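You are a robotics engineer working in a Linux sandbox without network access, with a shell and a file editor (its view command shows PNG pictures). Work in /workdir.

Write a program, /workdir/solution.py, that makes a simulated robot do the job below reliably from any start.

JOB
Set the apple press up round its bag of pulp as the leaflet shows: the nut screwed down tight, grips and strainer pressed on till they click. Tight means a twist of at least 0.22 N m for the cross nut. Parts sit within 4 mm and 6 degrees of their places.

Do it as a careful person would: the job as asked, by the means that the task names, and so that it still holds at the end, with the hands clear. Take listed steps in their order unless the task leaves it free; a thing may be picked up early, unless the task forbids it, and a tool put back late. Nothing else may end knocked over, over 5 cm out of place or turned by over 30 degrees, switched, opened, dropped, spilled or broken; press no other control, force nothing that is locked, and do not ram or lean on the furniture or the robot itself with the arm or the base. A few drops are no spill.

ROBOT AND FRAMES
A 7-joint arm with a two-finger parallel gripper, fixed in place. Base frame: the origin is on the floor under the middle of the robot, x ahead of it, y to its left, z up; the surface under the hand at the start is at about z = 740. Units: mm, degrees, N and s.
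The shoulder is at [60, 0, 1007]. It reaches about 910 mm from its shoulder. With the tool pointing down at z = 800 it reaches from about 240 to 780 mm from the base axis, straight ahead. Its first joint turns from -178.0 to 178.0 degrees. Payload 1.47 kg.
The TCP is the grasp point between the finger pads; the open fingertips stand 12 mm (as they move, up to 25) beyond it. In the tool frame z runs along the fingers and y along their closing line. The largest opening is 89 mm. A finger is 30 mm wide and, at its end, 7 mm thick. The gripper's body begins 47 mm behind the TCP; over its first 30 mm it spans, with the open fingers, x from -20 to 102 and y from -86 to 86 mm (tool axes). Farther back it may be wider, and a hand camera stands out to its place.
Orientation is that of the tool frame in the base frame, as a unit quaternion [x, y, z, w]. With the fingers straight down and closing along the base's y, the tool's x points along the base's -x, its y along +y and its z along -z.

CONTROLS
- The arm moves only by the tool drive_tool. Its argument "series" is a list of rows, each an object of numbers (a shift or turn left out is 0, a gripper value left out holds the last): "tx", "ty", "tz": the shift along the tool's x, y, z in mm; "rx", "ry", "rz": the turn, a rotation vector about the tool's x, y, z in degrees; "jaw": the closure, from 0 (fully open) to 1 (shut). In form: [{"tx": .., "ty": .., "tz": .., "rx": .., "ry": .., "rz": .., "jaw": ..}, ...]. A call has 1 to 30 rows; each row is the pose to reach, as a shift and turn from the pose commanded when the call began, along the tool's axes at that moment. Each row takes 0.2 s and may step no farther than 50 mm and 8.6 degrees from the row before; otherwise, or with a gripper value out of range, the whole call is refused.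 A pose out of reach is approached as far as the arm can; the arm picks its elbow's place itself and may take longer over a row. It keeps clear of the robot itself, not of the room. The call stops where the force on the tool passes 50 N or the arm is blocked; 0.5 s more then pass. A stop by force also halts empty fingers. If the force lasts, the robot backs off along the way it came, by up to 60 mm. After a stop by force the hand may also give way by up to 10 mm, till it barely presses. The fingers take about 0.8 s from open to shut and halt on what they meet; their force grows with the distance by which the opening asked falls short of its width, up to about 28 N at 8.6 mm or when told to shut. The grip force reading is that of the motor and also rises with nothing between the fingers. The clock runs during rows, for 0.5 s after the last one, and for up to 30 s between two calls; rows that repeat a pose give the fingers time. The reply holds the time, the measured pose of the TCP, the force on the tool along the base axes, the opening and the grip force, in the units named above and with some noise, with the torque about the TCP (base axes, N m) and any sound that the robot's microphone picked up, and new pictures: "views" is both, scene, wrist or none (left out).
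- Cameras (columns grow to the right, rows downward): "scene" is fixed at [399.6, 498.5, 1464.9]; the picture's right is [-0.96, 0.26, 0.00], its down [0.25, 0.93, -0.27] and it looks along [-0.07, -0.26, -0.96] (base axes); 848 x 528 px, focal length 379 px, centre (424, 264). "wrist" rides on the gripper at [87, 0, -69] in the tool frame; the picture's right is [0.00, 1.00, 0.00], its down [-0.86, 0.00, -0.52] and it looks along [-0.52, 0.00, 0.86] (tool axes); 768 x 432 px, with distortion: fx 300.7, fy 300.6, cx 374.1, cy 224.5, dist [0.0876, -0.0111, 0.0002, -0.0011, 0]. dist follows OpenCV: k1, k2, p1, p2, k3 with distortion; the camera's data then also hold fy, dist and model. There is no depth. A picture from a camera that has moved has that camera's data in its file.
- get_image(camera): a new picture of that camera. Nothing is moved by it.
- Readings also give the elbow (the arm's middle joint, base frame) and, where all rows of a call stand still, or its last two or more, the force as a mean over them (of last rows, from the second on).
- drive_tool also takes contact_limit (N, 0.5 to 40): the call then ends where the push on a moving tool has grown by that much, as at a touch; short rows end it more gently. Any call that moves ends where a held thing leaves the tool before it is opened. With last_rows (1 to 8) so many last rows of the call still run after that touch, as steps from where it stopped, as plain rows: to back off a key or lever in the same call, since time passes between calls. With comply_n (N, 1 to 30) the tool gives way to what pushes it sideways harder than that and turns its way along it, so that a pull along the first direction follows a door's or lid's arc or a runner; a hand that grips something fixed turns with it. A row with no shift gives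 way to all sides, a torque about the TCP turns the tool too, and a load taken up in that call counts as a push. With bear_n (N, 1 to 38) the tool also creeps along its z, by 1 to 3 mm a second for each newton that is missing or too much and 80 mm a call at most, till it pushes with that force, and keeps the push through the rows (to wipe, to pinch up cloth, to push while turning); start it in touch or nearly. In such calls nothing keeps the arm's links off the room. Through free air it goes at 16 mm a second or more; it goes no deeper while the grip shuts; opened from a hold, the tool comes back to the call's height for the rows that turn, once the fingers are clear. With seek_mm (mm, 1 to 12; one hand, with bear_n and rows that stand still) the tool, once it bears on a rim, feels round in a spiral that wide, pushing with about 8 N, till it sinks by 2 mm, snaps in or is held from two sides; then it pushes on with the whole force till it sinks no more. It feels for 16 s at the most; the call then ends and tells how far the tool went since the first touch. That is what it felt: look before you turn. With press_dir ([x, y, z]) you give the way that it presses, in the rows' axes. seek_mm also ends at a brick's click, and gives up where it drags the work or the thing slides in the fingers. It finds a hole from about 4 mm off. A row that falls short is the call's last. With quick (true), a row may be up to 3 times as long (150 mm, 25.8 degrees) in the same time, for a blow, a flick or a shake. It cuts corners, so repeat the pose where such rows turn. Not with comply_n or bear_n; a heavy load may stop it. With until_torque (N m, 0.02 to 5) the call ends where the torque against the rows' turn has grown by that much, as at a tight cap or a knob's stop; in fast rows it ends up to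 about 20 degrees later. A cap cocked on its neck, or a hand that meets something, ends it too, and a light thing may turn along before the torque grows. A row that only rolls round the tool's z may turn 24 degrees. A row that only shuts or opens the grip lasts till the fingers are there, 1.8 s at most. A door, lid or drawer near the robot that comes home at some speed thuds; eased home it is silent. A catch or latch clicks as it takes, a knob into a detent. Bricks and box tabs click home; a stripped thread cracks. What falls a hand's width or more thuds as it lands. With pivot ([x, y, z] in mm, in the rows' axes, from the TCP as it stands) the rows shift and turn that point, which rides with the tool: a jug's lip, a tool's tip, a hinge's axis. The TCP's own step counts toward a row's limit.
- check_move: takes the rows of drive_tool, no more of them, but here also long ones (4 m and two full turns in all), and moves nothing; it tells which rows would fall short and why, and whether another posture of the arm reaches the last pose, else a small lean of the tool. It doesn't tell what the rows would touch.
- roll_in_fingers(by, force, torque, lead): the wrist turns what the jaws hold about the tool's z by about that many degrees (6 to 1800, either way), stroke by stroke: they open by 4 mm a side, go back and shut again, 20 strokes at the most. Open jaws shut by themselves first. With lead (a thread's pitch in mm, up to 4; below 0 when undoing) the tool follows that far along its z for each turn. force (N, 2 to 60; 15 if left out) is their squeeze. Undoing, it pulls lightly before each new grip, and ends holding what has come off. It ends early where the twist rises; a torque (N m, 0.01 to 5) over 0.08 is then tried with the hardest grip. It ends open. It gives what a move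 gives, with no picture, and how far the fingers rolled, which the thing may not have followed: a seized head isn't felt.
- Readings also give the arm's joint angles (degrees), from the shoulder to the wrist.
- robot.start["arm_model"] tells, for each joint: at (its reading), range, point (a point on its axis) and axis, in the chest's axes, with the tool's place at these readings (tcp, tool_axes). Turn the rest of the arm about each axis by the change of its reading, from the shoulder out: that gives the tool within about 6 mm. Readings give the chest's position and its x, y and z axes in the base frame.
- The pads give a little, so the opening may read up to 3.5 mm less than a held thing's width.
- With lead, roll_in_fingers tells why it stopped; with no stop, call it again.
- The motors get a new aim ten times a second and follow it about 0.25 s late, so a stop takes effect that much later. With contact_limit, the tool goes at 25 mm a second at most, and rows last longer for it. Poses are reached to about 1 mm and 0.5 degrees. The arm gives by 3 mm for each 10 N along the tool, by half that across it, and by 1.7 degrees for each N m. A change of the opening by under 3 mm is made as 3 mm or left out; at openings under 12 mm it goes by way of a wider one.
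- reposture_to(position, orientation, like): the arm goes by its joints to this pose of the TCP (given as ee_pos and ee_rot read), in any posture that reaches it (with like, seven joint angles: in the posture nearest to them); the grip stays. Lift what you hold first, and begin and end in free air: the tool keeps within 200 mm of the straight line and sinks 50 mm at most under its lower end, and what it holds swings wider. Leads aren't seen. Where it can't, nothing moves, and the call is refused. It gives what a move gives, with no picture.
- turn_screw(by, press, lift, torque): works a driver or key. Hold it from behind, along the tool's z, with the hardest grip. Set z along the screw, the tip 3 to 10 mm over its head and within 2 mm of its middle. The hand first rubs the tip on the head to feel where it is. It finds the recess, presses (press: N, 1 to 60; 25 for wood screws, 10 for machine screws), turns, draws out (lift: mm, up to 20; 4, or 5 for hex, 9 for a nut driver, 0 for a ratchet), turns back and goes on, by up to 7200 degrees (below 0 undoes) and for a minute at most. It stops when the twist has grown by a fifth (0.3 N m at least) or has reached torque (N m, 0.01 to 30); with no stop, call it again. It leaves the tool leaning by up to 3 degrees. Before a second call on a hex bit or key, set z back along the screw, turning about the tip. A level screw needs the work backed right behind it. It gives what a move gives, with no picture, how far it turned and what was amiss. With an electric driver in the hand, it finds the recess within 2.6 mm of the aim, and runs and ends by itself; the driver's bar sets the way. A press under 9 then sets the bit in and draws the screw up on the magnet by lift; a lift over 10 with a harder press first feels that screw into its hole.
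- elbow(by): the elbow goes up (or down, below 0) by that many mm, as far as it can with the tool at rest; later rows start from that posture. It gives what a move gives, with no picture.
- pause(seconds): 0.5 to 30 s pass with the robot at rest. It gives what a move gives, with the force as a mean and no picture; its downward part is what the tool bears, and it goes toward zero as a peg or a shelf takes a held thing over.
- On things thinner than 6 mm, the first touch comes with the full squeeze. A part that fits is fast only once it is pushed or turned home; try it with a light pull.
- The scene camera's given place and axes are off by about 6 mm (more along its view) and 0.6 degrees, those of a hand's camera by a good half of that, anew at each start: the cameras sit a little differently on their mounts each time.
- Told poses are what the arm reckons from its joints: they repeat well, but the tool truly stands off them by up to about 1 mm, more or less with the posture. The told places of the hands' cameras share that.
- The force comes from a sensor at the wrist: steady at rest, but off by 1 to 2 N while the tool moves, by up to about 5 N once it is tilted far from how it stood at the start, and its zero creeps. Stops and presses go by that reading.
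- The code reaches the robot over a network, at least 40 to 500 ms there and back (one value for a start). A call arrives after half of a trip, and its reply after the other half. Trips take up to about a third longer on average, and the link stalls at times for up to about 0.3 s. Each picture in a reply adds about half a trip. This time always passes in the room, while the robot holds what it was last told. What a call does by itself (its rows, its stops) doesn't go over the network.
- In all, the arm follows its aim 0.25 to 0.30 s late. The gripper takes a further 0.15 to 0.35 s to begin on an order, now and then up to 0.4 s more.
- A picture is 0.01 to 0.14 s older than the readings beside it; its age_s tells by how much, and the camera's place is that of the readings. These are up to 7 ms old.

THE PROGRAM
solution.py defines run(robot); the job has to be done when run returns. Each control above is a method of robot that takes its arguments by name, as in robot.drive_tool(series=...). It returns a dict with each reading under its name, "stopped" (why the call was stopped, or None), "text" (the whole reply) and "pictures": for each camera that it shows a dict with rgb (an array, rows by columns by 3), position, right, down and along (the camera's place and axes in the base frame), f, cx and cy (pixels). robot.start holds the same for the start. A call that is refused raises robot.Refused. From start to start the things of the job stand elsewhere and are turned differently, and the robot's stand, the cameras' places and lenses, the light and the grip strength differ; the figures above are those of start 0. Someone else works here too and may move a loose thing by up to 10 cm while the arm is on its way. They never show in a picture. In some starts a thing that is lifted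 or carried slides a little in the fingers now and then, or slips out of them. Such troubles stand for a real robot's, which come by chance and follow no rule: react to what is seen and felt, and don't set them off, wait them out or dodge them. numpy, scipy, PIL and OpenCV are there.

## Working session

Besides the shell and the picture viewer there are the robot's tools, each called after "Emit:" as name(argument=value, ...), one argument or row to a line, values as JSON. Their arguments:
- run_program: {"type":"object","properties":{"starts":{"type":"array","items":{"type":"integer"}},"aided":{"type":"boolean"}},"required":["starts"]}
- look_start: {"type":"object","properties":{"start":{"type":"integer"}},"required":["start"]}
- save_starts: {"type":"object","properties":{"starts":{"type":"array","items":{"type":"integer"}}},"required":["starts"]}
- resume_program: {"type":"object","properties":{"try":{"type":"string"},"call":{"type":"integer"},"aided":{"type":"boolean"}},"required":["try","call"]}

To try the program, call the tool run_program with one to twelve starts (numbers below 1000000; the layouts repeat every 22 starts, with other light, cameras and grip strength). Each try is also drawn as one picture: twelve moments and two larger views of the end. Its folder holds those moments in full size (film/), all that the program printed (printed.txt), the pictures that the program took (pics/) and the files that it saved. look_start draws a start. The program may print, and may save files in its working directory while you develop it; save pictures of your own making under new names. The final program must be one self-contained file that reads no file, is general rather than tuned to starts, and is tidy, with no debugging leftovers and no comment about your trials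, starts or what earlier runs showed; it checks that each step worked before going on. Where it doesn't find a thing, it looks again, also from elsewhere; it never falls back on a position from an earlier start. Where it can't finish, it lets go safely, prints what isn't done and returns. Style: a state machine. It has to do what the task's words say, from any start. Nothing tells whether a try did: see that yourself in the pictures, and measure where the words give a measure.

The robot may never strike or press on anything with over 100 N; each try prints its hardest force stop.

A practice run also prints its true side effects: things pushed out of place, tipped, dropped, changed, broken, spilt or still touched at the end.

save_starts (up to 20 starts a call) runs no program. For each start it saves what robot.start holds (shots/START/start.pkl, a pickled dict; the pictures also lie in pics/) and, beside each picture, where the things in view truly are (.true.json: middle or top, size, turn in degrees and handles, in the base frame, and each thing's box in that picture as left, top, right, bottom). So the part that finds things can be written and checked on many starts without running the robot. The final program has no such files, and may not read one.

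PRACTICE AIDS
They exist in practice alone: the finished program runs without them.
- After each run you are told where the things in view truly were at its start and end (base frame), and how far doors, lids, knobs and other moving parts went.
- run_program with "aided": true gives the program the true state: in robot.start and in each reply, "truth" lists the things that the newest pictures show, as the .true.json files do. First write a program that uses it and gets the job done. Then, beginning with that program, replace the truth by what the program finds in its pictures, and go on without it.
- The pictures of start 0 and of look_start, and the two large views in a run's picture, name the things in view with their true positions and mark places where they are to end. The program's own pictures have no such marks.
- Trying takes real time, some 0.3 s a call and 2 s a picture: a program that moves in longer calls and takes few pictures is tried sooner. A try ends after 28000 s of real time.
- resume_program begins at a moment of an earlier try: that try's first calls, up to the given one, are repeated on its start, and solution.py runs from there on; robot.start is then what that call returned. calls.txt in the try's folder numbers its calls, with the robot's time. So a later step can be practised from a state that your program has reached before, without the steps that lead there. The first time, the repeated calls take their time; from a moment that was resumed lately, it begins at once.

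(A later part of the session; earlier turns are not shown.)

Emit:
run_program(
  starts=[114,115,116,117,118,119,120,121,122,123],
  aided=true,
)

```text
start 114: the program ran to its end; ended at 2084 s after 850 calls; force stops 0; side effects: none; picture: runs/035_start114/film.png
truly, at the start (base frame, mm): half plate middle [440.0, -324.0, 758.0], turned -90.0 degrees; half plate middle [566.0, -327.0, 758.0], turned -86.0 degrees; press block middle [269.0, -90.0, 752.0], turned -98.0 degrees; press block middle [286.0, -270.0, 752.0], turned -36.0 degrees; press block middle [308.0, -360.0, 752.0], turned 2.0 degrees; press block middle [279.0, -408.0, 752.0], turned -4.0 degrees; press block middle [364.0, -482.0, 752.0], turned 33.0 degrees; press block middle [324.0, -611.0, 752.0], turned -68.0 degrees; thrust plate middle [509.0, -507.0, 753.0], turned -91.0 degrees; blue juice dish middle [304.0, 116.0, 762.0], turned 22.0 degrees; green basket half middle [662.0, 141.0, 792.0], turned -161.0 degrees; red basket half middle [435.0, 141.0, 792.0], turned 88.0 degrees; basket pin middle [449.0, 333.0, 795.0], turned -90.0 degrees; basket pin middle [504.0, 333.0, 795.0], turned -90.0 degrees; cross nut middle [280.0, 297.0, 755.0], turned -94.0 degrees; outlet strainer middle [395.0, 333.0, 791.0], turned -90.0 degrees
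truly, at the end (base frame, mm): half plate middle [523.0, -103.0, 908.0], turned -90.0 degrees; half plate middle [447.0, -103.0, 908.0], turned 90.0 degrees; press block middle [484.0, -65.0, 962.0], turned 0.0 degrees; press block middle [485.0, -65.0, 930.0], turned 0.0 degrees; press block middle [523.0, -103.0, 946.0], turned -89.0 degrees; press block middle [447.0, -103.0, 946.0], turned 90.0 degrees; press block middle [485.0, -141.0, 930.0], turned 0.0 degrees; press block middle [485.0, -141.0, 962.0], turned 0.0 degrees; thrust plate middle [486.0, -103.0, 987.0], turned -59.0 degrees; blue juice dish middle [320.0, -103.0, 762.0], turned -90.0 degrees; green basket half middle [524.0, -103.0, 862.0], turned -90.0 degrees; red basket half middle [448.0, -103.0, 862.0], turned 90.0 degrees; basket pin middle [486.0, -202.0, 868.0], turned 135.0 degrees; basket pin middle [486.0, -3.0, 868.0], turned -29.0 degrees; cross nut middle [485.0, -102.0, 1020.0], turned -73.0 degrees; outlet strainer middle [347.0, -102.0, 818.0], turned 108.0 degrees
green half: it left the fingers
red half: it left the fingers
half plate: the fingers didn't close on it
thrust plate: it left the fingers
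nut: it left the fingers
strainer: it left the fingers
The press is set up.

start 115: the program ran to its end; ended at 2870 s after 1150 calls; force stops 9, the hardest at 69 N; side effects: none; picture: runs/035_start115/film.png
truly, at the start (base frame, mm): half plate middle [484.0, -226.0, 758.0], turned -84.0 degrees; half plate middle [610.0, -213.0, 758.0], turned -117.0 degrees; press block middle [350.0, -100.0, 752.0], turned -162.0 degrees; press block middle [325.0, -291.0, 752.0], turned 8.0 degrees; press block middle [345.0, -247.0, 752.0], turned 0.0 degrees; press block middle [336.0, -533.0, 752.0], turned 163.0 degrees; press block middle [417.0, -368.0, 752.0], turned -5.0 degrees; press block middle [347.0, -465.0, 752.0], turned -8.0 degrees; thrust plate middle [611.0, -483.0, 753.0], turned -86.0 degrees; blue juice dish middle [310.0, 308.0, 762.0], turned 28.0 degrees; green basket half middle [758.0, 220.0, 792.0], turned -8.0 degrees; red basket half middle [493.0, 268.0, 792.0], turned -61.0 degrees; basket pin middle [499.0, 433.0, 795.0], turned -90.0 degrees; basket pin middle [554.0, 433.0, 795.0], turned -90.0 degrees; cross nut middle [362.0, 527.0, 755.0], turned 161.0 degrees; outlet strainer middle [445.0, 433.0, 791.0], turned -90.0 degrees
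truly, at the end (base frame, mm): half plate middle [497.0, -3.0, 908.0], turned 90.0 degrees; half plate middle [572.0, -3.0, 908.0], turned -90.0 degrees; press block middle [535.0, 35.0, 962.0], turned 0.0 degrees; press block middle [573.0, -4.0, 946.0], turned 90.0 degrees; press block middle [535.0, -41.0, 962.0], turned 0.0 degrees; press block middle [536.0, -41.0, 930.0], turned 180.0 degrees; press block middle [535.0, 35.0, 930.0], turned 0.0 degrees; press block middle [497.0, -3.0, 946.0], turned -90.0 degrees; thrust plate middle [536.0, -2.0, 987.0], turned -7.0 degrees; blue juice dish middle [371.0, -2.0, 762.0], turned 90.0 degrees; green basket half middle [572.0, -2.0, 862.0], turned -90.0 degrees; red basket half middle [497.0, -2.0, 862.0], turned 90.0 degrees; basket pin middle [534.0, -101.0, 868.0], turned 135.0 degrees; cross nut middle [535.0, -2.0, 1020.0], turned -68.0 degrees; outlet strainer middle [274.0, 527.0, 761.0], turned -142.0 degrees; yellow grip middle [513.0, 52.0, 1042.0], turned 173.0 degrees
red half: it left the fingers
half plate: it left the fingers
block: it doesn't go into its place
thrust plate: it left the fingers
nut: it left the fingers
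nut: it left the fingers
grip: it left the fingers
grip: it left the fingers
grip: it has slid too far in the fingers
dish: it left the fingers
strainer: it left the fingers
strainer: the arm was stopped on its way
strainer: the arm was stopped on its way
strainer: the arm was stopped on its way
strainer: the arm was stopped on its way
strainer: the arm was stopped on its way
strainer: the arm was stopped on its way
strainer: the arm was stopped on its way
strainer: the arm was stopped on its way
Not done: strainer

start 116: the program ran to its end; ended at 2485 s after 944 calls; force stops 0; side effects: none; picture: runs/035_start116/film.png
truly, at the start (base frame, mm): half plate middle [477.0, -195.0, 758.0], turned -89.0 degrees; half plate middle [608.0, -178.0, 758.0], turned -127.0 degrees; press block middle [363.0, -314.0, 752.0], turned 9.0 degrees; press block middle [328.0, -106.0, 752.0], turned -165.0 degrees; press block middle [348.0, -190.0, 752.0], turned -12.0 degrees; press block middle [325.0, -253.0, 752.0], turned 11.0 degrees; press block middle [418.0, -402.0, 752.0], turned 132.0 degrees; press block middle [330.0, -467.0, 752.0], turned 83.0 degrees; thrust plate middle [553.0, -375.0, 753.0], turned -94.0 degrees; blue juice dish middle [345.0, 530.0, 762.0], turned -107.0 degrees; green basket half middle [647.0, 248.0, 792.0], turned 140.0 degrees; red basket half middle [424.0, 327.0, 792.0], turned 94.0 degrees; basket pin middle [499.0, 483.0, 795.0], turned -90.0 degrees; basket pin middle [554.0, 483.0, 795.0], turned -90.0 degrees; cross nut middle [293.0, 336.0, 755.0], turned -83.0 degrees; outlet strainer middle [445.0, 483.0, 791.0], turned -90.0 degrees
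truly, at the end (base frame, mm): half plate middle [498.0, 47.0, 908.0], turned 91.0 degrees; half plate middle [572.0, 50.0, 908.0], turned -88.0 degrees; press block middle [498.0, 47.0, 946.0], turned 92.0 degrees; press block middle [534.0, 87.0, 962.0], turned -177.0 degrees; press block middle [537.0, 11.0, 962.0], turned 3.0 degrees; press block middle [574.0, 50.0, 946.0], turned 92.0 degrees; press block middle [534.0, 87.0, 930.0], turned -178.0 degrees; press block middle [536.0, 11.0, 930.0], turned -178.0 degrees; thrust plate middle [536.0, 48.0, 987.0], turned -36.0 degrees; blue juice dish middle [345.0, 530.0, 762.0], turned -107.0 degrees; green basket half middle [573.0, 50.0, 862.0], turned -89.0 degrees; red basket half middle [493.0, 50.0, 862.0], turned 89.0 degrees; basket pin middle [533.0, 148.0, 868.0], turned -29.0 degrees; basket pin middle [533.0, -65.0, 869.0], turned -138.0 degrees; cross nut middle [535.0, 48.0, 1020.0], turned -35.0 degrees; outlet strainer middle [445.0, 483.0, 791.0], turned -90.0 degrees
green half: it left the fingers
pin: it left the fingers
pin: it isn't seen in its place
block: the fingers didn't close on it
thrust plate: it left the fingers
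nut: it left the fingers
grip: it left the fingers
grip: no grasp fits
grip: no grasp fits
grip: no grasp fits
grip: no grasp fits
grip: no grasp fits
grip: no grasp fits
grip: no grasp fits
Not done: grip, dish, strainer

start 117: the program ran to its end; ended at 2724 s after 1065 calls; force stops 0; side effects: none; picture: runs/035_start117/film.png
truly, at the start (base frame, mm): half plate middle [505.0, 225.0, 758.0], turned -44.0 degrees; half plate middle [600.0, 294.0, 758.0], turned -48.0 degrees; press block middle [358.0, 175.0, 752.0], turned 38.0 degrees; press block middle [293.0, 231.0, 752.0], turned 24.0 degrees; press block middle [424.0, 122.0, 752.0], turned 65.0 degrees; press block middle [483.0, 63.0, 752.0], turned 44.0 degrees; press block middle [573.0, 40.0, 752.0], turned 55.0 degrees; press block middle [759.0, 16.0, 752.0], turned 60.0 degrees; thrust plate middle [690.0, 116.0, 753.0], turned -125.0 degrees; blue juice dish middle [143.0, 387.0, 762.0], turned 24.0 degrees; green basket half middle [373.0, 610.0, 792.0], turned -115.0 degrees; red basket half middle [175.0, 536.0, 792.0], turned 138.0 degrees; basket pin middle [82.0, 694.0, 795.0], turned -45.0 degrees; basket pin middle [121.0, 733.0, 795.0], turned -45.0 degrees; cross nut middle [220.0, 813.0, 755.0], turned 163.0 degrees; outlet strainer middle [44.0, 656.0, 791.0], turned -45.0 degrees
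truly, at the end (base frame, mm): half plate middle [388.0, 386.0, 908.0], turned 135.0 degrees; half plate middle [441.0, 439.0, 908.0], turned -45.0 degrees; press block middle [442.0, 386.0, 962.0], turned 46.0 degrees; press block middle [387.0, 439.0, 962.0], turned 45.0 degrees; press block middle [441.0, 440.0, 946.0], turned 135.0 degrees; press block middle [441.0, 386.0, 930.0], turned 45.0 degrees; press block middle [388.0, 440.0, 930.0], turned 45.0 degrees; press block middle [388.0, 386.0, 946.0], turned 135.0 degrees; thrust plate middle [414.0, 412.0, 987.0], turned -87.0 degrees; blue juice dish middle [298.0, 297.0, 762.0], turned 135.0 degrees; green basket half middle [441.0, 440.0, 862.0], turned -45.0 degrees; red basket half middle [388.0, 386.0, 862.0], turned 135.0 degrees; basket pin middle [344.0, 483.0, 868.0], turned 32.0 degrees; basket pin middle [486.0, 343.0, 868.0], turned 1.0 degrees; cross nut middle [415.0, 412.0, 1020.0], turned -6.0 degrees; outlet strainer middle [318.0, 315.0, 818.0], turned 143.0 degrees
red half: it left the fingers
half plate: it left the fingers
half plate: the arm was stopped on its way
half plate: the arm was stopped on its way
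thrust plate: it left the fingers
nut: it left the fingers
grip: it left the fingers
grip: it left the fingers
strainer: it left the fingers
The press is set up.

start 118: the program ran to its end; ended at 2025 s after 859 calls; force stops 0; side effects: none; picture: runs/035_start118/film.png
truly, at the start (base frame, mm): half plate middle [444.0, -386.0, 758.0], turned -90.0 degrees; half plate middle [559.0, -317.0, 758.0], turned -71.0 degrees; press block middle [264.0, -164.0, 752.0], turned 124.0 degrees; press block middle [314.0, 31.0, 752.0], turned 79.0 degrees; press block middle [467.0, -495.0, 752.0], turned 175.0 degrees; press block middle [311.0, -582.0, 752.0], turned 0.0 degrees; press block middle [314.0, -454.0, 752.0], turned 7.0 degrees; press block middle [313.0, -303.0, 752.0], turned 47.0 degrees; thrust plate middle [459.0, -598.0, 753.0], turned -115.0 degrees; blue juice dish middle [337.0, 423.0, 762.0], turned -57.0 degrees; green basket half middle [622.0, 193.0, 792.0], turned 127.0 degrees; red basket half middle [423.0, 183.0, 792.0], turned 99.0 degrees; basket pin middle [449.0, 333.0, 795.0], turned -90.0 degrees; basket pin middle [504.0, 333.0, 795.0], turned -90.0 degrees; cross nut middle [272.0, 177.0, 755.0], turned -125.0 degrees; outlet strainer middle [395.0, 333.0, 791.0], turned -90.0 degrees
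truly, at the end (base frame, mm): half plate middle [449.0, -101.0, 908.0], turned 90.0 degrees; half plate middle [524.0, -102.0, 908.0], turned -90.0 degrees; press block middle [486.0, -64.0, 930.0], turned 180.0 degrees; press block middle [486.0, -140.0, 930.0], turned -1.0 degrees; press block middle [486.0, -140.0, 962.0], turned 180.0 degrees; press block middle [448.0, -101.0, 946.0], turned -90.0 degrees; press block middle [524.0, -102.0, 946.0], turned 90.0 degrees; press block middle [485.0, -64.0, 962.0], turned 180.0 degrees; thrust plate middle [486.0, -102.0, 987.0], turned -63.0 degrees; blue juice dish middle [321.0, -103.0, 762.0], turned -90.0 degrees; green basket half middle [523.0, -103.0, 862.0], turned -90.0 degrees; red basket half middle [447.0, -102.0, 862.0], turned 90.0 degrees; basket pin middle [486.0, -3.0, 868.0], turned -44.0 degrees; basket pin middle [485.0, -201.0, 868.0], turned 90.0 degrees; cross nut middle [485.0, -102.0, 1020.0], turned 108.0 degrees; outlet strainer middle [347.0, -102.0, 818.0], turned 75.0 degrees
green half: it left the fingers
pin: it left the fingers
half plate: it left the fingers
block: the fingers met something on the way down
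thrust plate: it left the fingers
thrust plate: it left the fingers
grip: it left the fingers
The press is set up.

start 119: the program ran to its end; ended at 2649 s after 1046 calls; force stops 0; side effects: none; picture: runs/035_start119/film.png
truly, at the start (base frame, mm): half plate middle [438.0, -218.0, 758.0], turned -81.0 degrees; half plate middle [568.0, -252.0, 758.0], turned -73.0 degrees; press block middle [281.0, -92.0, 752.0], turned 12.0 degrees; press block middle [300.0, -162.0, 752.0], turned 9.0 degrees; press block middle [573.0, -439.0, 752.0], turned 140.0 degrees; press block middle [299.0, -358.0, 752.0], turned 12.0 degrees; press block middle [436.0, -409.0, 752.0], turned 59.0 degrees; press block middle [307.0, -419.0, 752.0], turned -5.0 degrees; thrust plate middle [279.0, -508.0, 753.0], turned 5.0 degrees; blue juice dish middle [290.0, 210.0, 762.0], turned 175.0 degrees; green basket half middle [634.0, 248.0, 792.0], turned 105.0 degrees; red basket half middle [429.0, 265.0, 792.0], turned 110.0 degrees; basket pin middle [449.0, 433.0, 795.0], turned -90.0 degrees; basket pin middle [504.0, 433.0, 795.0], turned -90.0 degrees; cross nut middle [599.0, 496.0, 755.0], turned 107.0 degrees; outlet strainer middle [395.0, 433.0, 791.0], turned -90.0 degrees
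truly, at the end (base frame, mm): half plate middle [523.0, -1.0, 908.0], turned -89.0 degrees; half plate middle [448.0, -2.0, 908.0], turned 91.0 degrees; press block middle [485.0, -40.0, 962.0], turned -180.0 degrees; press block middle [523.0, -1.0, 946.0], turned 91.0 degrees; press block middle [486.0, -39.0, 930.0], turned -179.0 degrees; press block middle [485.0, 36.0, 930.0], turned 1.0 degrees; press block middle [447.0, -2.0, 946.0], turned 91.0 degrees; press block middle [484.0, 37.0, 962.0], turned 0.0 degrees; thrust plate middle [486.0, -3.0, 987.0], turned 68.0 degrees; blue juice dish middle [321.0, -3.0, 762.0], turned -90.0 degrees; green basket half middle [523.0, -2.0, 862.0], turned -90.0 degrees; red basket half middle [447.0, -2.0, 862.0], turned 90.0 degrees; basket pin middle [485.0, -102.0, 868.0], turned 136.0 degrees; basket pin middle [485.0, 98.0, 868.0], turned -45.0 degrees; cross nut middle [485.0, -2.0, 1020.0], turned 122.0 degrees; outlet strainer middle [347.0, -2.0, 818.0], turned -7.0 degrees
green half: it left the fingers
half plate: it left the fingers
block: it left the fingers
thrust plate: it left the fingers
grip: it left the fingers
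dish: it left the fingers
strainer: it left the fingers
The press is set up.

start 120: the program ran to its end; ended at 2810 s after 1054 calls; force stops 0; side effects: none; picture: runs/035_start120/film.png
truly, at the start (base frame, mm): half plate middle [514.0, 229.0, 758.0], turned -37.0 degrees; half plate middle [594.0, 361.0, 758.0], turned -35.0 degrees; press block middle [196.0, 311.0, 752.0], turned -95.0 degrees; press block middle [280.0, 253.0, 752.0], turned 42.0 degrees; press block middle [425.0, 125.0, 752.0], turned 52.0 degrees; press block middle [476.0, 85.0, 752.0], turned 28.0 degrees; press block middle [622.0, -9.0, 752.0], turned -84.0 degrees; press block middle [522.0, 36.0, 752.0], turned -144.0 degrees; thrust plate middle [738.0, 133.0, 753.0], turned -98.0 degrees; blue juice dish middle [113.0, 388.0, 762.0], turned 64.0 degrees; green basket half middle [317.0, 699.0, 792.0], turned -125.0 degrees; red basket half middle [163.0, 575.0, 792.0], turned -41.0 degrees; basket pin middle [46.0, 730.0, 795.0], turned -45.0 degrees; basket pin middle [85.0, 769.0, 795.0], turned -45.0 degrees; cross nut middle [-114.0, 642.0, 755.0], turned 152.0 degrees; outlet strainer middle [9.0, 692.0, 791.0], turned -45.0 degrees
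truly, at the end (base frame, mm): half plate middle [406.0, 474.0, 908.0], turned -44.0 degrees; half plate middle [354.0, 420.0, 908.0], turned 135.0 degrees; press block middle [353.0, 473.0, 962.0], turned -134.0 degrees; press block middle [408.0, 420.0, 962.0], turned 47.0 degrees; press block middle [407.0, 474.0, 946.0], turned 136.0 degrees; press block middle [353.0, 473.0, 930.0], turned 46.0 degrees; press block middle [354.0, 419.0, 946.0], turned 136.0 degrees; press block middle [407.0, 420.0, 930.0], turned -134.0 degrees; thrust plate middle [380.0, 447.0, 987.0], turned -45.0 degrees; blue juice dish middle [264.0, 332.0, 762.0], turned 135.0 degrees; green basket half middle [406.0, 474.0, 862.0], turned -44.0 degrees; red basket half middle [354.0, 420.0, 862.0], turned 135.0 degrees; basket pin middle [309.0, 517.0, 868.0], turned -32.0 degrees; basket pin middle [451.0, 377.0, 868.0], turned -32.0 degrees; cross nut middle [380.0, 448.0, 1020.0], turned -176.0 degrees; outlet strainer middle [-52.0, 623.0, 754.0], turned -74.0 degrees
red half: it left the fingers
half plate: it left the fingers
dish: it left the fingers
strainer: it left the fingers
Not done: strainer

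start 121: the program ran to its end; ended at 4520 s after 1526 calls; force stops 0; side effects: none; picture: runs/035_start121/film.png
truly, at the start (base frame, mm): half plate middle [433.0, -265.0, 758.0], turned -82.0 degrees; half plate middle [553.0, -221.0, 758.0], turned -84.0 degrees; press block middle [277.0, -56.0, 752.0], turned 3.0 degrees; press block middle [312.0, -145.0, 752.0], turned 176.0 degrees; press block middle [278.0, -252.0, 752.0], turned 2.0 degrees; press block middle [269.0, -301.0, 752.0], turned 5.0 degrees; press block middle [309.0, -363.0, 752.0], turned 8.0 degrees; press block middle [357.0, -451.0, 752.0], turned 6.0 degrees; thrust plate middle [542.0, -437.0, 753.0], turned -157.0 degrees; blue juice dish middle [274.0, 108.0, 762.0], turned 56.0 degrees; green basket half middle [602.0, 280.0, 792.0], turned 148.0 degrees; red basket half middle [398.0, 249.0, 792.0], turned 92.0 degrees; basket pin middle [449.0, 433.0, 795.0], turned -90.0 degrees; basket pin middle [504.0, 433.0, 795.0], turned -90.0 degrees; cross nut middle [259.0, 338.0, 755.0], turned 124.0 degrees; outlet strainer middle [395.0, 433.0, 791.0], turned -90.0 degrees
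truly, at the end (base frame, mm): half plate middle [448.0, -3.0, 908.0], turned 90.0 degrees; half plate middle [523.0, -2.0, 908.0], turned -90.0 degrees; press block middle [485.0, -41.0, 962.0], turned -1.0 degrees; press block middle [486.0, 34.0, 962.0], turned 180.0 degrees; press block middle [523.0, -3.0, 946.0], turned 89.0 degrees; press block middle [447.0, -3.0, 946.0], turned 89.0 degrees; press block middle [486.0, 35.0, 930.0], turned 0.0 degrees; press block middle [485.0, -41.0, 930.0], turned 0.0 degrees; thrust plate middle [486.0, -3.0, 987.0], turned -113.0 degrees; blue juice dish middle [320.0, -1.0, 762.0], turned 90.0 degrees; green basket half middle [524.0, -2.0, 862.0], turned -90.0 degrees; red basket half middle [448.0, -2.0, 862.0], turned 90.0 degrees; basket pin middle [486.0, 97.0, 868.0], turned 61.0 degrees; basket pin middle [486.0, -102.0, 868.0], turned 60.0 degrees; cross nut middle [485.0, -2.0, 1020.0], turned -67.0 degrees; outlet strainer middle [347.0, -2.0, 818.0], turned -139.0 degrees
green half: it left the fingers
red half: it left the fingers
red half: it left the fingers
pin: it left the fingers
pin: it left the fingers
pin: it left the fingers
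half plate: it left the fingers
half plate: it left the fingers
block: it left the fingers
block: it isn't seen in the fingers
block: it left the fingers
nut: it left the fingers
grip: it left the fingers
grip: it left the fingers
grip: it left the fingers
strainer: it left the fingers
The press is set up.

start 122: the program ran to its end; ended at 2454 s after 707 calls; force stops 0; side effects: press basket red on the floor; picture: runs/035_start122/film.png
truly, at the start (base frame, mm): half plate middle [650.0, 164.0, 758.0], turned -44.0 degrees; half plate middle [675.0, 315.0, 758.0], turned -53.0 degrees; press block middle [356.0, 283.0, 754.0], turned 129.0 degrees; press block middle [472.0, 121.0, 752.0], turned 46.0 degrees; press block middle [494.0, 211.0, 752.0], turned 48.0 degrees; press block middle [510.0, 96.0, 752.0], turned 40.0 degrees; press block middle [544.0, 52.0, 752.0], turned 39.0 degrees; press block middle [678.0, -74.0, 752.0], turned -98.0 degrees; thrust plate middle [857.0, 98.0, 753.0], turned -111.0 degrees; blue juice dish middle [215.0, 358.0, 762.0], turned -40.0 degrees; green basket half middle [424.0, 616.0, 792.0], turned 173.0 degrees; red basket half middle [216.0, 527.0, 792.0], turned 135.0 degrees; basket pin middle [152.0, 694.0, 795.0], turned -45.0 degrees; basket pin middle [191.0, 733.0, 795.0], turned -45.0 degrees; cross nut middle [8.0, 654.0, 755.0], turned -158.0 degrees; outlet strainer middle [115.0, 656.0, 791.0], turned -45.0 degrees
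truly, at the end (base frame, mm): half plate middle [650.0, 164.0, 758.0], turned -44.0 degrees; half plate middle [675.0, 315.0, 758.0], turned -53.0 degrees; press block middle [367.0, 280.0, 757.0], turned 119.0 degrees; press block middle [472.0, 121.0, 752.0], turned 46.0 degrees; press block middle [494.0, 211.0, 752.0], turned 48.0 degrees; press block middle [510.0, 96.0, 752.0], turned 40.0 degrees; press block middle [544.0, 52.0, 752.0], turned 39.0 degrees; press block middle [678.0, -74.0, 752.0], turned -98.0 degrees; thrust plate middle [857.0, 98.0, 753.0], turned -111.0 degrees; blue juice dish middle [278.0, 344.0, 762.0], turned 11.0 degrees; green basket half middle [517.0, 433.0, 862.0], turned -63.0 degrees; red basket half middle [234.0, 135.0, 67.0], turned 13.0 degrees; basket pin middle [152.0, 694.0, 795.0], turned -45.0 degrees; basket pin middle [191.0, 733.0, 795.0], turned -45.0 degrees; cross nut middle [8.0, 654.0, 755.0], turned -158.0 degrees; outlet strainer middle [115.0, 656.0, 791.0], turned -45.0 degrees
green half: it left the fingers
red half: it left the fingers
red half: it met something on the way in
red half: it met something on the way in
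red half: it met something on the way in
red half: it left the fingers
red half: it isn't in view
red half: it isn't in view
red half: it isn't in view
Not done: red half, pin, pin, half plate, half plate, block, block, block, block, block, block, thrust plate, nut, grip, grip, dish, strainer

start 123: the program ran to its end; ended at 2366 s after 992 calls; force stops 0; side effects: none; picture: runs/035_start123/film.png
truly, at the start (base frame, mm): half plate middle [571.0, 173.0, 758.0], turned -43.0 degrees; half plate middle [629.0, 293.0, 758.0], turned -44.0 degrees; press block middle [359.0, 192.0, 752.0], turned 70.0 degrees; press block middle [225.0, 287.0, 752.0], turned -81.0 degrees; press block middle [412.0, 144.0, 752.0], turned 35.0 degrees; press block middle [513.0, 50.0, 752.0], turned 81.0 degrees; press block middle [792.0, 197.0, 752.0], turned -37.0 degrees; press block middle [580.0, -73.0, 752.0], turned 165.0 degrees; thrust plate middle [690.0, 30.0, 753.0], turned -12.0 degrees; blue juice dish middle [189.0, 431.0, 762.0], turned -148.0 degrees; green basket half middle [492.0, 560.0, 792.0], turned 152.0 degrees; red basket half middle [233.0, 675.0, 792.0], turned 49.0 degrees; basket pin middle [82.0, 694.0, 795.0], turned -45.0 degrees; basket pin middle [121.0, 733.0, 795.0], turned -45.0 degrees; cross nut middle [64.0, 491.0, 755.0], turned 72.0 degrees; outlet strainer middle [44.0, 656.0, 791.0], turned -45.0 degrees
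truly, at the end (base frame, mm): half plate middle [441.0, 439.0, 908.0], turned -45.0 degrees; half plate middle [389.0, 385.0, 908.0], turned 135.0 degrees; press block middle [388.0, 439.0, 962.0], turned 46.0 degrees; press block middle [442.0, 440.0, 946.0], turned -45.0 degrees; press block middle [389.0, 385.0, 946.0], turned 135.0 degrees; press block middle [442.0, 385.0, 930.0], turned 46.0 degrees; press block middle [442.0, 386.0, 962.0], turned -134.0 degrees; press block middle [388.0, 439.0, 930.0], turned -135.0 degrees; thrust plate middle [416.0, 413.0, 987.0], turned 32.0 degrees; blue juice dish middle [300.0, 296.0, 762.0], turned -45.0 degrees; green basket half middle [442.0, 439.0, 862.0], turned -45.0 degrees; red basket half middle [388.0, 386.0, 862.0], turned 135.0 degrees; basket pin middle [345.0, 483.0, 868.0], turned 31.0 degrees; basket pin middle [485.0, 342.0, 868.0], turned 69.0 degrees; cross nut middle [415.0, 412.0, 1020.0], turned -12.0 degrees; outlet strainer middle [318.0, 315.0, 818.0], turned -27.0 degrees
pin: it left the fingers
half plate: the fingers didn't close on it
half plate: it left the fingers
block: it left the fingers
block: it left the fingers
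nut: it left the fingers
nut: it left the fingers
nut: the fingers didn't close on it
dish: it left the fingers
strainer: it left the fingers
The press is set up.
```

```bash
cd /workdir && ls && wc -l src/*.py && cp -r src keep/src_035 2>/dev/null; ls keep; python3 tmp/sm.py 035 | head -150
```

```text
__pycache__
build.sh
dev
keep
lg
pics
runs
shots
solution.py
src
start0
tmp
   210 src/a_geometry.py
   197 src/b_parts.py
   280 src/c_pictures.py
   397 src/d_finding.py
   238 src/e_arm.py
   432 src/f_planning.py
    86 src/g_steps.py
   645 src/h_job.py
  2485 total
src_026
src_032
src_035
035_start114 finish 849
      #43 green half carry: it left the fingers
      #106 red half carry: it left the fingers
      #164 pin hold 0.64 [-1.5, -0.0, 1.1, -0.3, 4.8, 0.1]
      #191 pin hold 0.72 [-0.0, -0.0, -0.2, -0.1, 4.1, -0.0]
      #238 half plate grasp: the fingers didn't close on it
      #278 half plate hold 0.74 [0.1, -0.1, 1.4, -0.5, -7.7, -0.1]
      #278 half plate hold 0.77 [0.1, -0.1, 1.4, -0.6, -7.6, -0.2]
      #461 thrust plate carry: it left the fingers
      #530 nut carry: it left the fingers
      #678 grip shift it
      #778 strainer carry: it left the fingers
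      #801 strainer seen 0.53 [0.37 0.58 -0.06]
035_start115 give_up 1148
      #71 red half carry: it left the fingers
      #131 pin hold 0.73 [-0.1, 0.1, -0.2, -1.1, 4.1, -0.1]
      #161 pin hold 0.75 [-0.1, 0.2, -0.1, -4.6, 0.0, 0.0]
      #161 pin hold 0.82 [-0.3, 0.2, 0.3, -4.6, 0.2, -0.1]
      #184 half plate carry: it left the fingers
      #373 block lower: it doesn't go into its place
      #536 thrust plate carry: it left the fingers
      #581 nut shift it
      #592 nut DROP
      #592 nut carry: it left the fingers
      #626 nut carry: it left the fingers
      #724 grip carry: it left the fingers
      #802 grip carry: it left the fingers
      #826 grip shift it
      #841 grip hold 0.60 [1.0, 0.2, 3.5, -0.1, -18.4, -0.2]
      #841 grip line_up: it has slid too far in the fingers
      #846 grip hold 0.65 [0.6, 0.2, 3.8, -0.2, -18.3, -0.2]
      #918 dish carry: it left the fingers
      #978 strainer carry: it left the fingers
      #1017 strainer approach FORCE
      #1017 strainer approach: the arm was stopped on its way
      #1020 strainer recover FORCE
      #1038 strainer approach FORCE
      #1038 strainer approach: the arm was stopped on its way
      #1059 strainer approach FORCE
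      #1059 strainer approach: the arm was stopped on its way
      #1079 strainer approach FORCE
      #1079 strainer approach: the arm was stopped on its way
      #1085 strainer search FORCE
      #1085 strainer search: the arm was stopped on its way
      #1103 strainer approach FORCE
      #1103 strainer approach: the arm was stopped on its way
      #1124 strainer approach FORCE
      #1124 strainer approach: the arm was stopped on its way
      #1145 strainer approach FORCE
      #1145 strainer approach: the arm was stopped on its way
035_start116 give_up 942
      #43 green half carry: it left the fingers
      #130 pin hold 0.68 [-0.4, -0.0, -0.6, -0.9, 4.4, -0.0]
      #159 pin carry: it left the fingers
      #191 pin hold 0.48 [1.7, -0.2, 1.7, 1.5, -21.9, -0.8]
      #197 pin hold 0.49 [0.6, 0.0, 2.1, 0.9, -12.1, -0.7]
      #197 pin hold 0.62 [0.5, 0.1, 1.9, 1.0, -9.3, -0.9]
      #210 pin placed 0.37 [-1.0 -0.7 0.2 -0.3 0.1 0.0]
      #210 pin inspect: it isn't seen in its place
      #226 pin seen 0.48 [-0.55 0.61 0.17]
      #233 pin hold 0.64 [1.5, 0.2, 1.2, -3.8, 3.2, -0.0]
      #237 pin hold 0.70 [1.0, 0.0, 0.5, -4.2, 4.7, 0.1]
      #470 block grasp: the fingers didn't close on it
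      #526 thrust plate carry: it left the fingers
      #602 nut carry: it left the fingers
      #689 grip shift it
      #722 grip carry: it left the fingers
      #744 grip shift it
      #804 grip plan: no grasp fits
      #818 grip plan: no grasp fits
      #832 grip seen 0.00 [0.00 0.00 0.00]
      #848 grip plan: no grasp fits
      #862 grip plan: no grasp fits
      #876 grip plan: no grasp fits
      #890 grip plan: no grasp fits
      #927 grip plan: no grasp fits
035_start117 finish 1064
      #70 red half carry: it left the fingers
      #200 half plate carry: it left the fingers
      #230 half plate shift it
      #243 half plate carry: the arm was stopped on its way
      #247 half plate carry: the arm was stopped on its way
      #273 half plate shift it
      #297 half plate let it
      #541 thrust plate carry: it left the fingers
      #585 nut shift it
      #594 nut hold 0.56 [0.8, -0.0, 7.9, -0.0, -1.3, 0.4]
      #600 nut hold 0.67 [0.9, -0.1, 8.4, 0.1, -4.3, 0.5]
      #600 nut hold 0.69 [0.8, -0.1, 8.7, 0.2, -4.6, 0.5]
      #633 nut carry: it left the fingers
      #742 grip carry: it left the fingers
      #824 grip carry: it left the fingers
      #923 strainer carry: it left the fingers
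035_start118 finish 858
      #44 green half carry: it left the fingers
      #130 pin DROP
      #130 pin carry: it left the fingers
      #166 pin hold 0.69 [-1.7, 0.0, 0.3, -0.5, 4.9, 0.0]
      #192 pin hold 0.60 [-1.6, -0.0, 1.7, 0.1, -7.8, 0.3]
      #202 pin hold 0.71 [0.5, -0.0, 0.6, 0.0, -5.6, -0.0]
      #202 pin hold 0.71 [-0.2, -0.0, -0.0, -0.0, -5.5, 0.1]
      #255 half plate DROP
      #255 half plate carry: it left the fingers
      #309 block grasp: the fingers met something on the way down
      #386 block hold 0.74 [2.3, 0.0, 7.1, 0.1, -0.2, -0.0]
      #391 block hold 0.73 [2.3, 0.0, 7.1, 0.1, -0.2, -0.0]
      #503 thrust plate carry: it left the fingers
      #542 thrust plate DROP
      #542 thrust plate lift: it left the fingers
      #703 grip shift it
      #735 grip carry: it left the fingers
035_start119 finish 1045
      #42 green half carry: it left the fingers
      #65 green half shift it
      #65 green half seen 0.09 [70.1 73.6 0.1]
      #85 green half shift it
      #94 green half hold 0.60 [-2.2, 0.2, 5.6, -0.8, 0.3, -0.7]
      #98 green half hold 0.63 [-1.9, 0.2, 5.3, -1.1, -0.1, -0.9]
      #119 green half shift it
      #272 half plate carry: it left the fingers
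      #339 block carry: it left the fingers
      #490 block hold 0.75 [-0.7, 0.2, 0.7, 0.1, 14.2, 0.1]
      #490 block hold 0.86 [-0.8, 0.1, 0.9, 0.2, 14.1, 0.0]
      #502 block shift it
      #556 thrust plate carry: it left the fingers
      #608 nut shift it
      #746 grip shift it
      #776 grip carry: it left the fingers
      #800 grip shift it
      #873 dish carry: it left the fingers
      #931 strainer carry: it left the fingers
      #954 strainer seen 0.38 [1.1 -1.3 -0.0]
      #974 strainer seen 0.44 [3.1 1.4 -0.0]
035_start120 give_up 1052
      #46 green half hold 0.61 [-0.9, -0.1, 6.3, 0.1, 0.1, 0.0]
      #46 green half hold 0.63 [-0.9, -0.1, 6.5, 0.1, 0.1, 0.0]
      #46 green half hold 0.63 [-1.0, -0.1, 6.4, 0.1, 0.2, 0.0]
      #75 red half carry: it left the fingers
      #98 red half shift it
      #136 red half tip it
      #230 half plate carry: it left the fingers
      #483 nut shift it
      #670 dish carry: it left the fingers
      #729 strainer carry: it left the fingers
      #752 strainer seen 0.44 [1.0 -1.2 -0.0]
      #756 strainer seen 0.43 [-0.29 0.34 -0.01]
      #779 strainer seen 0.52 [-1.1 2.8 -0.0]
      #802 strainer seen 0.52 [-0.7 2.4 -0.0]
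      #825 strainer seen 0.53 [-0.5 2.5 -0.0]
      #848 strainer seen 0.50 [-0.7 2.7 -0.0]Exception ignored on flushing sys.stdout:
BrokenPipeError: [Errno 32] Broken pipe
```

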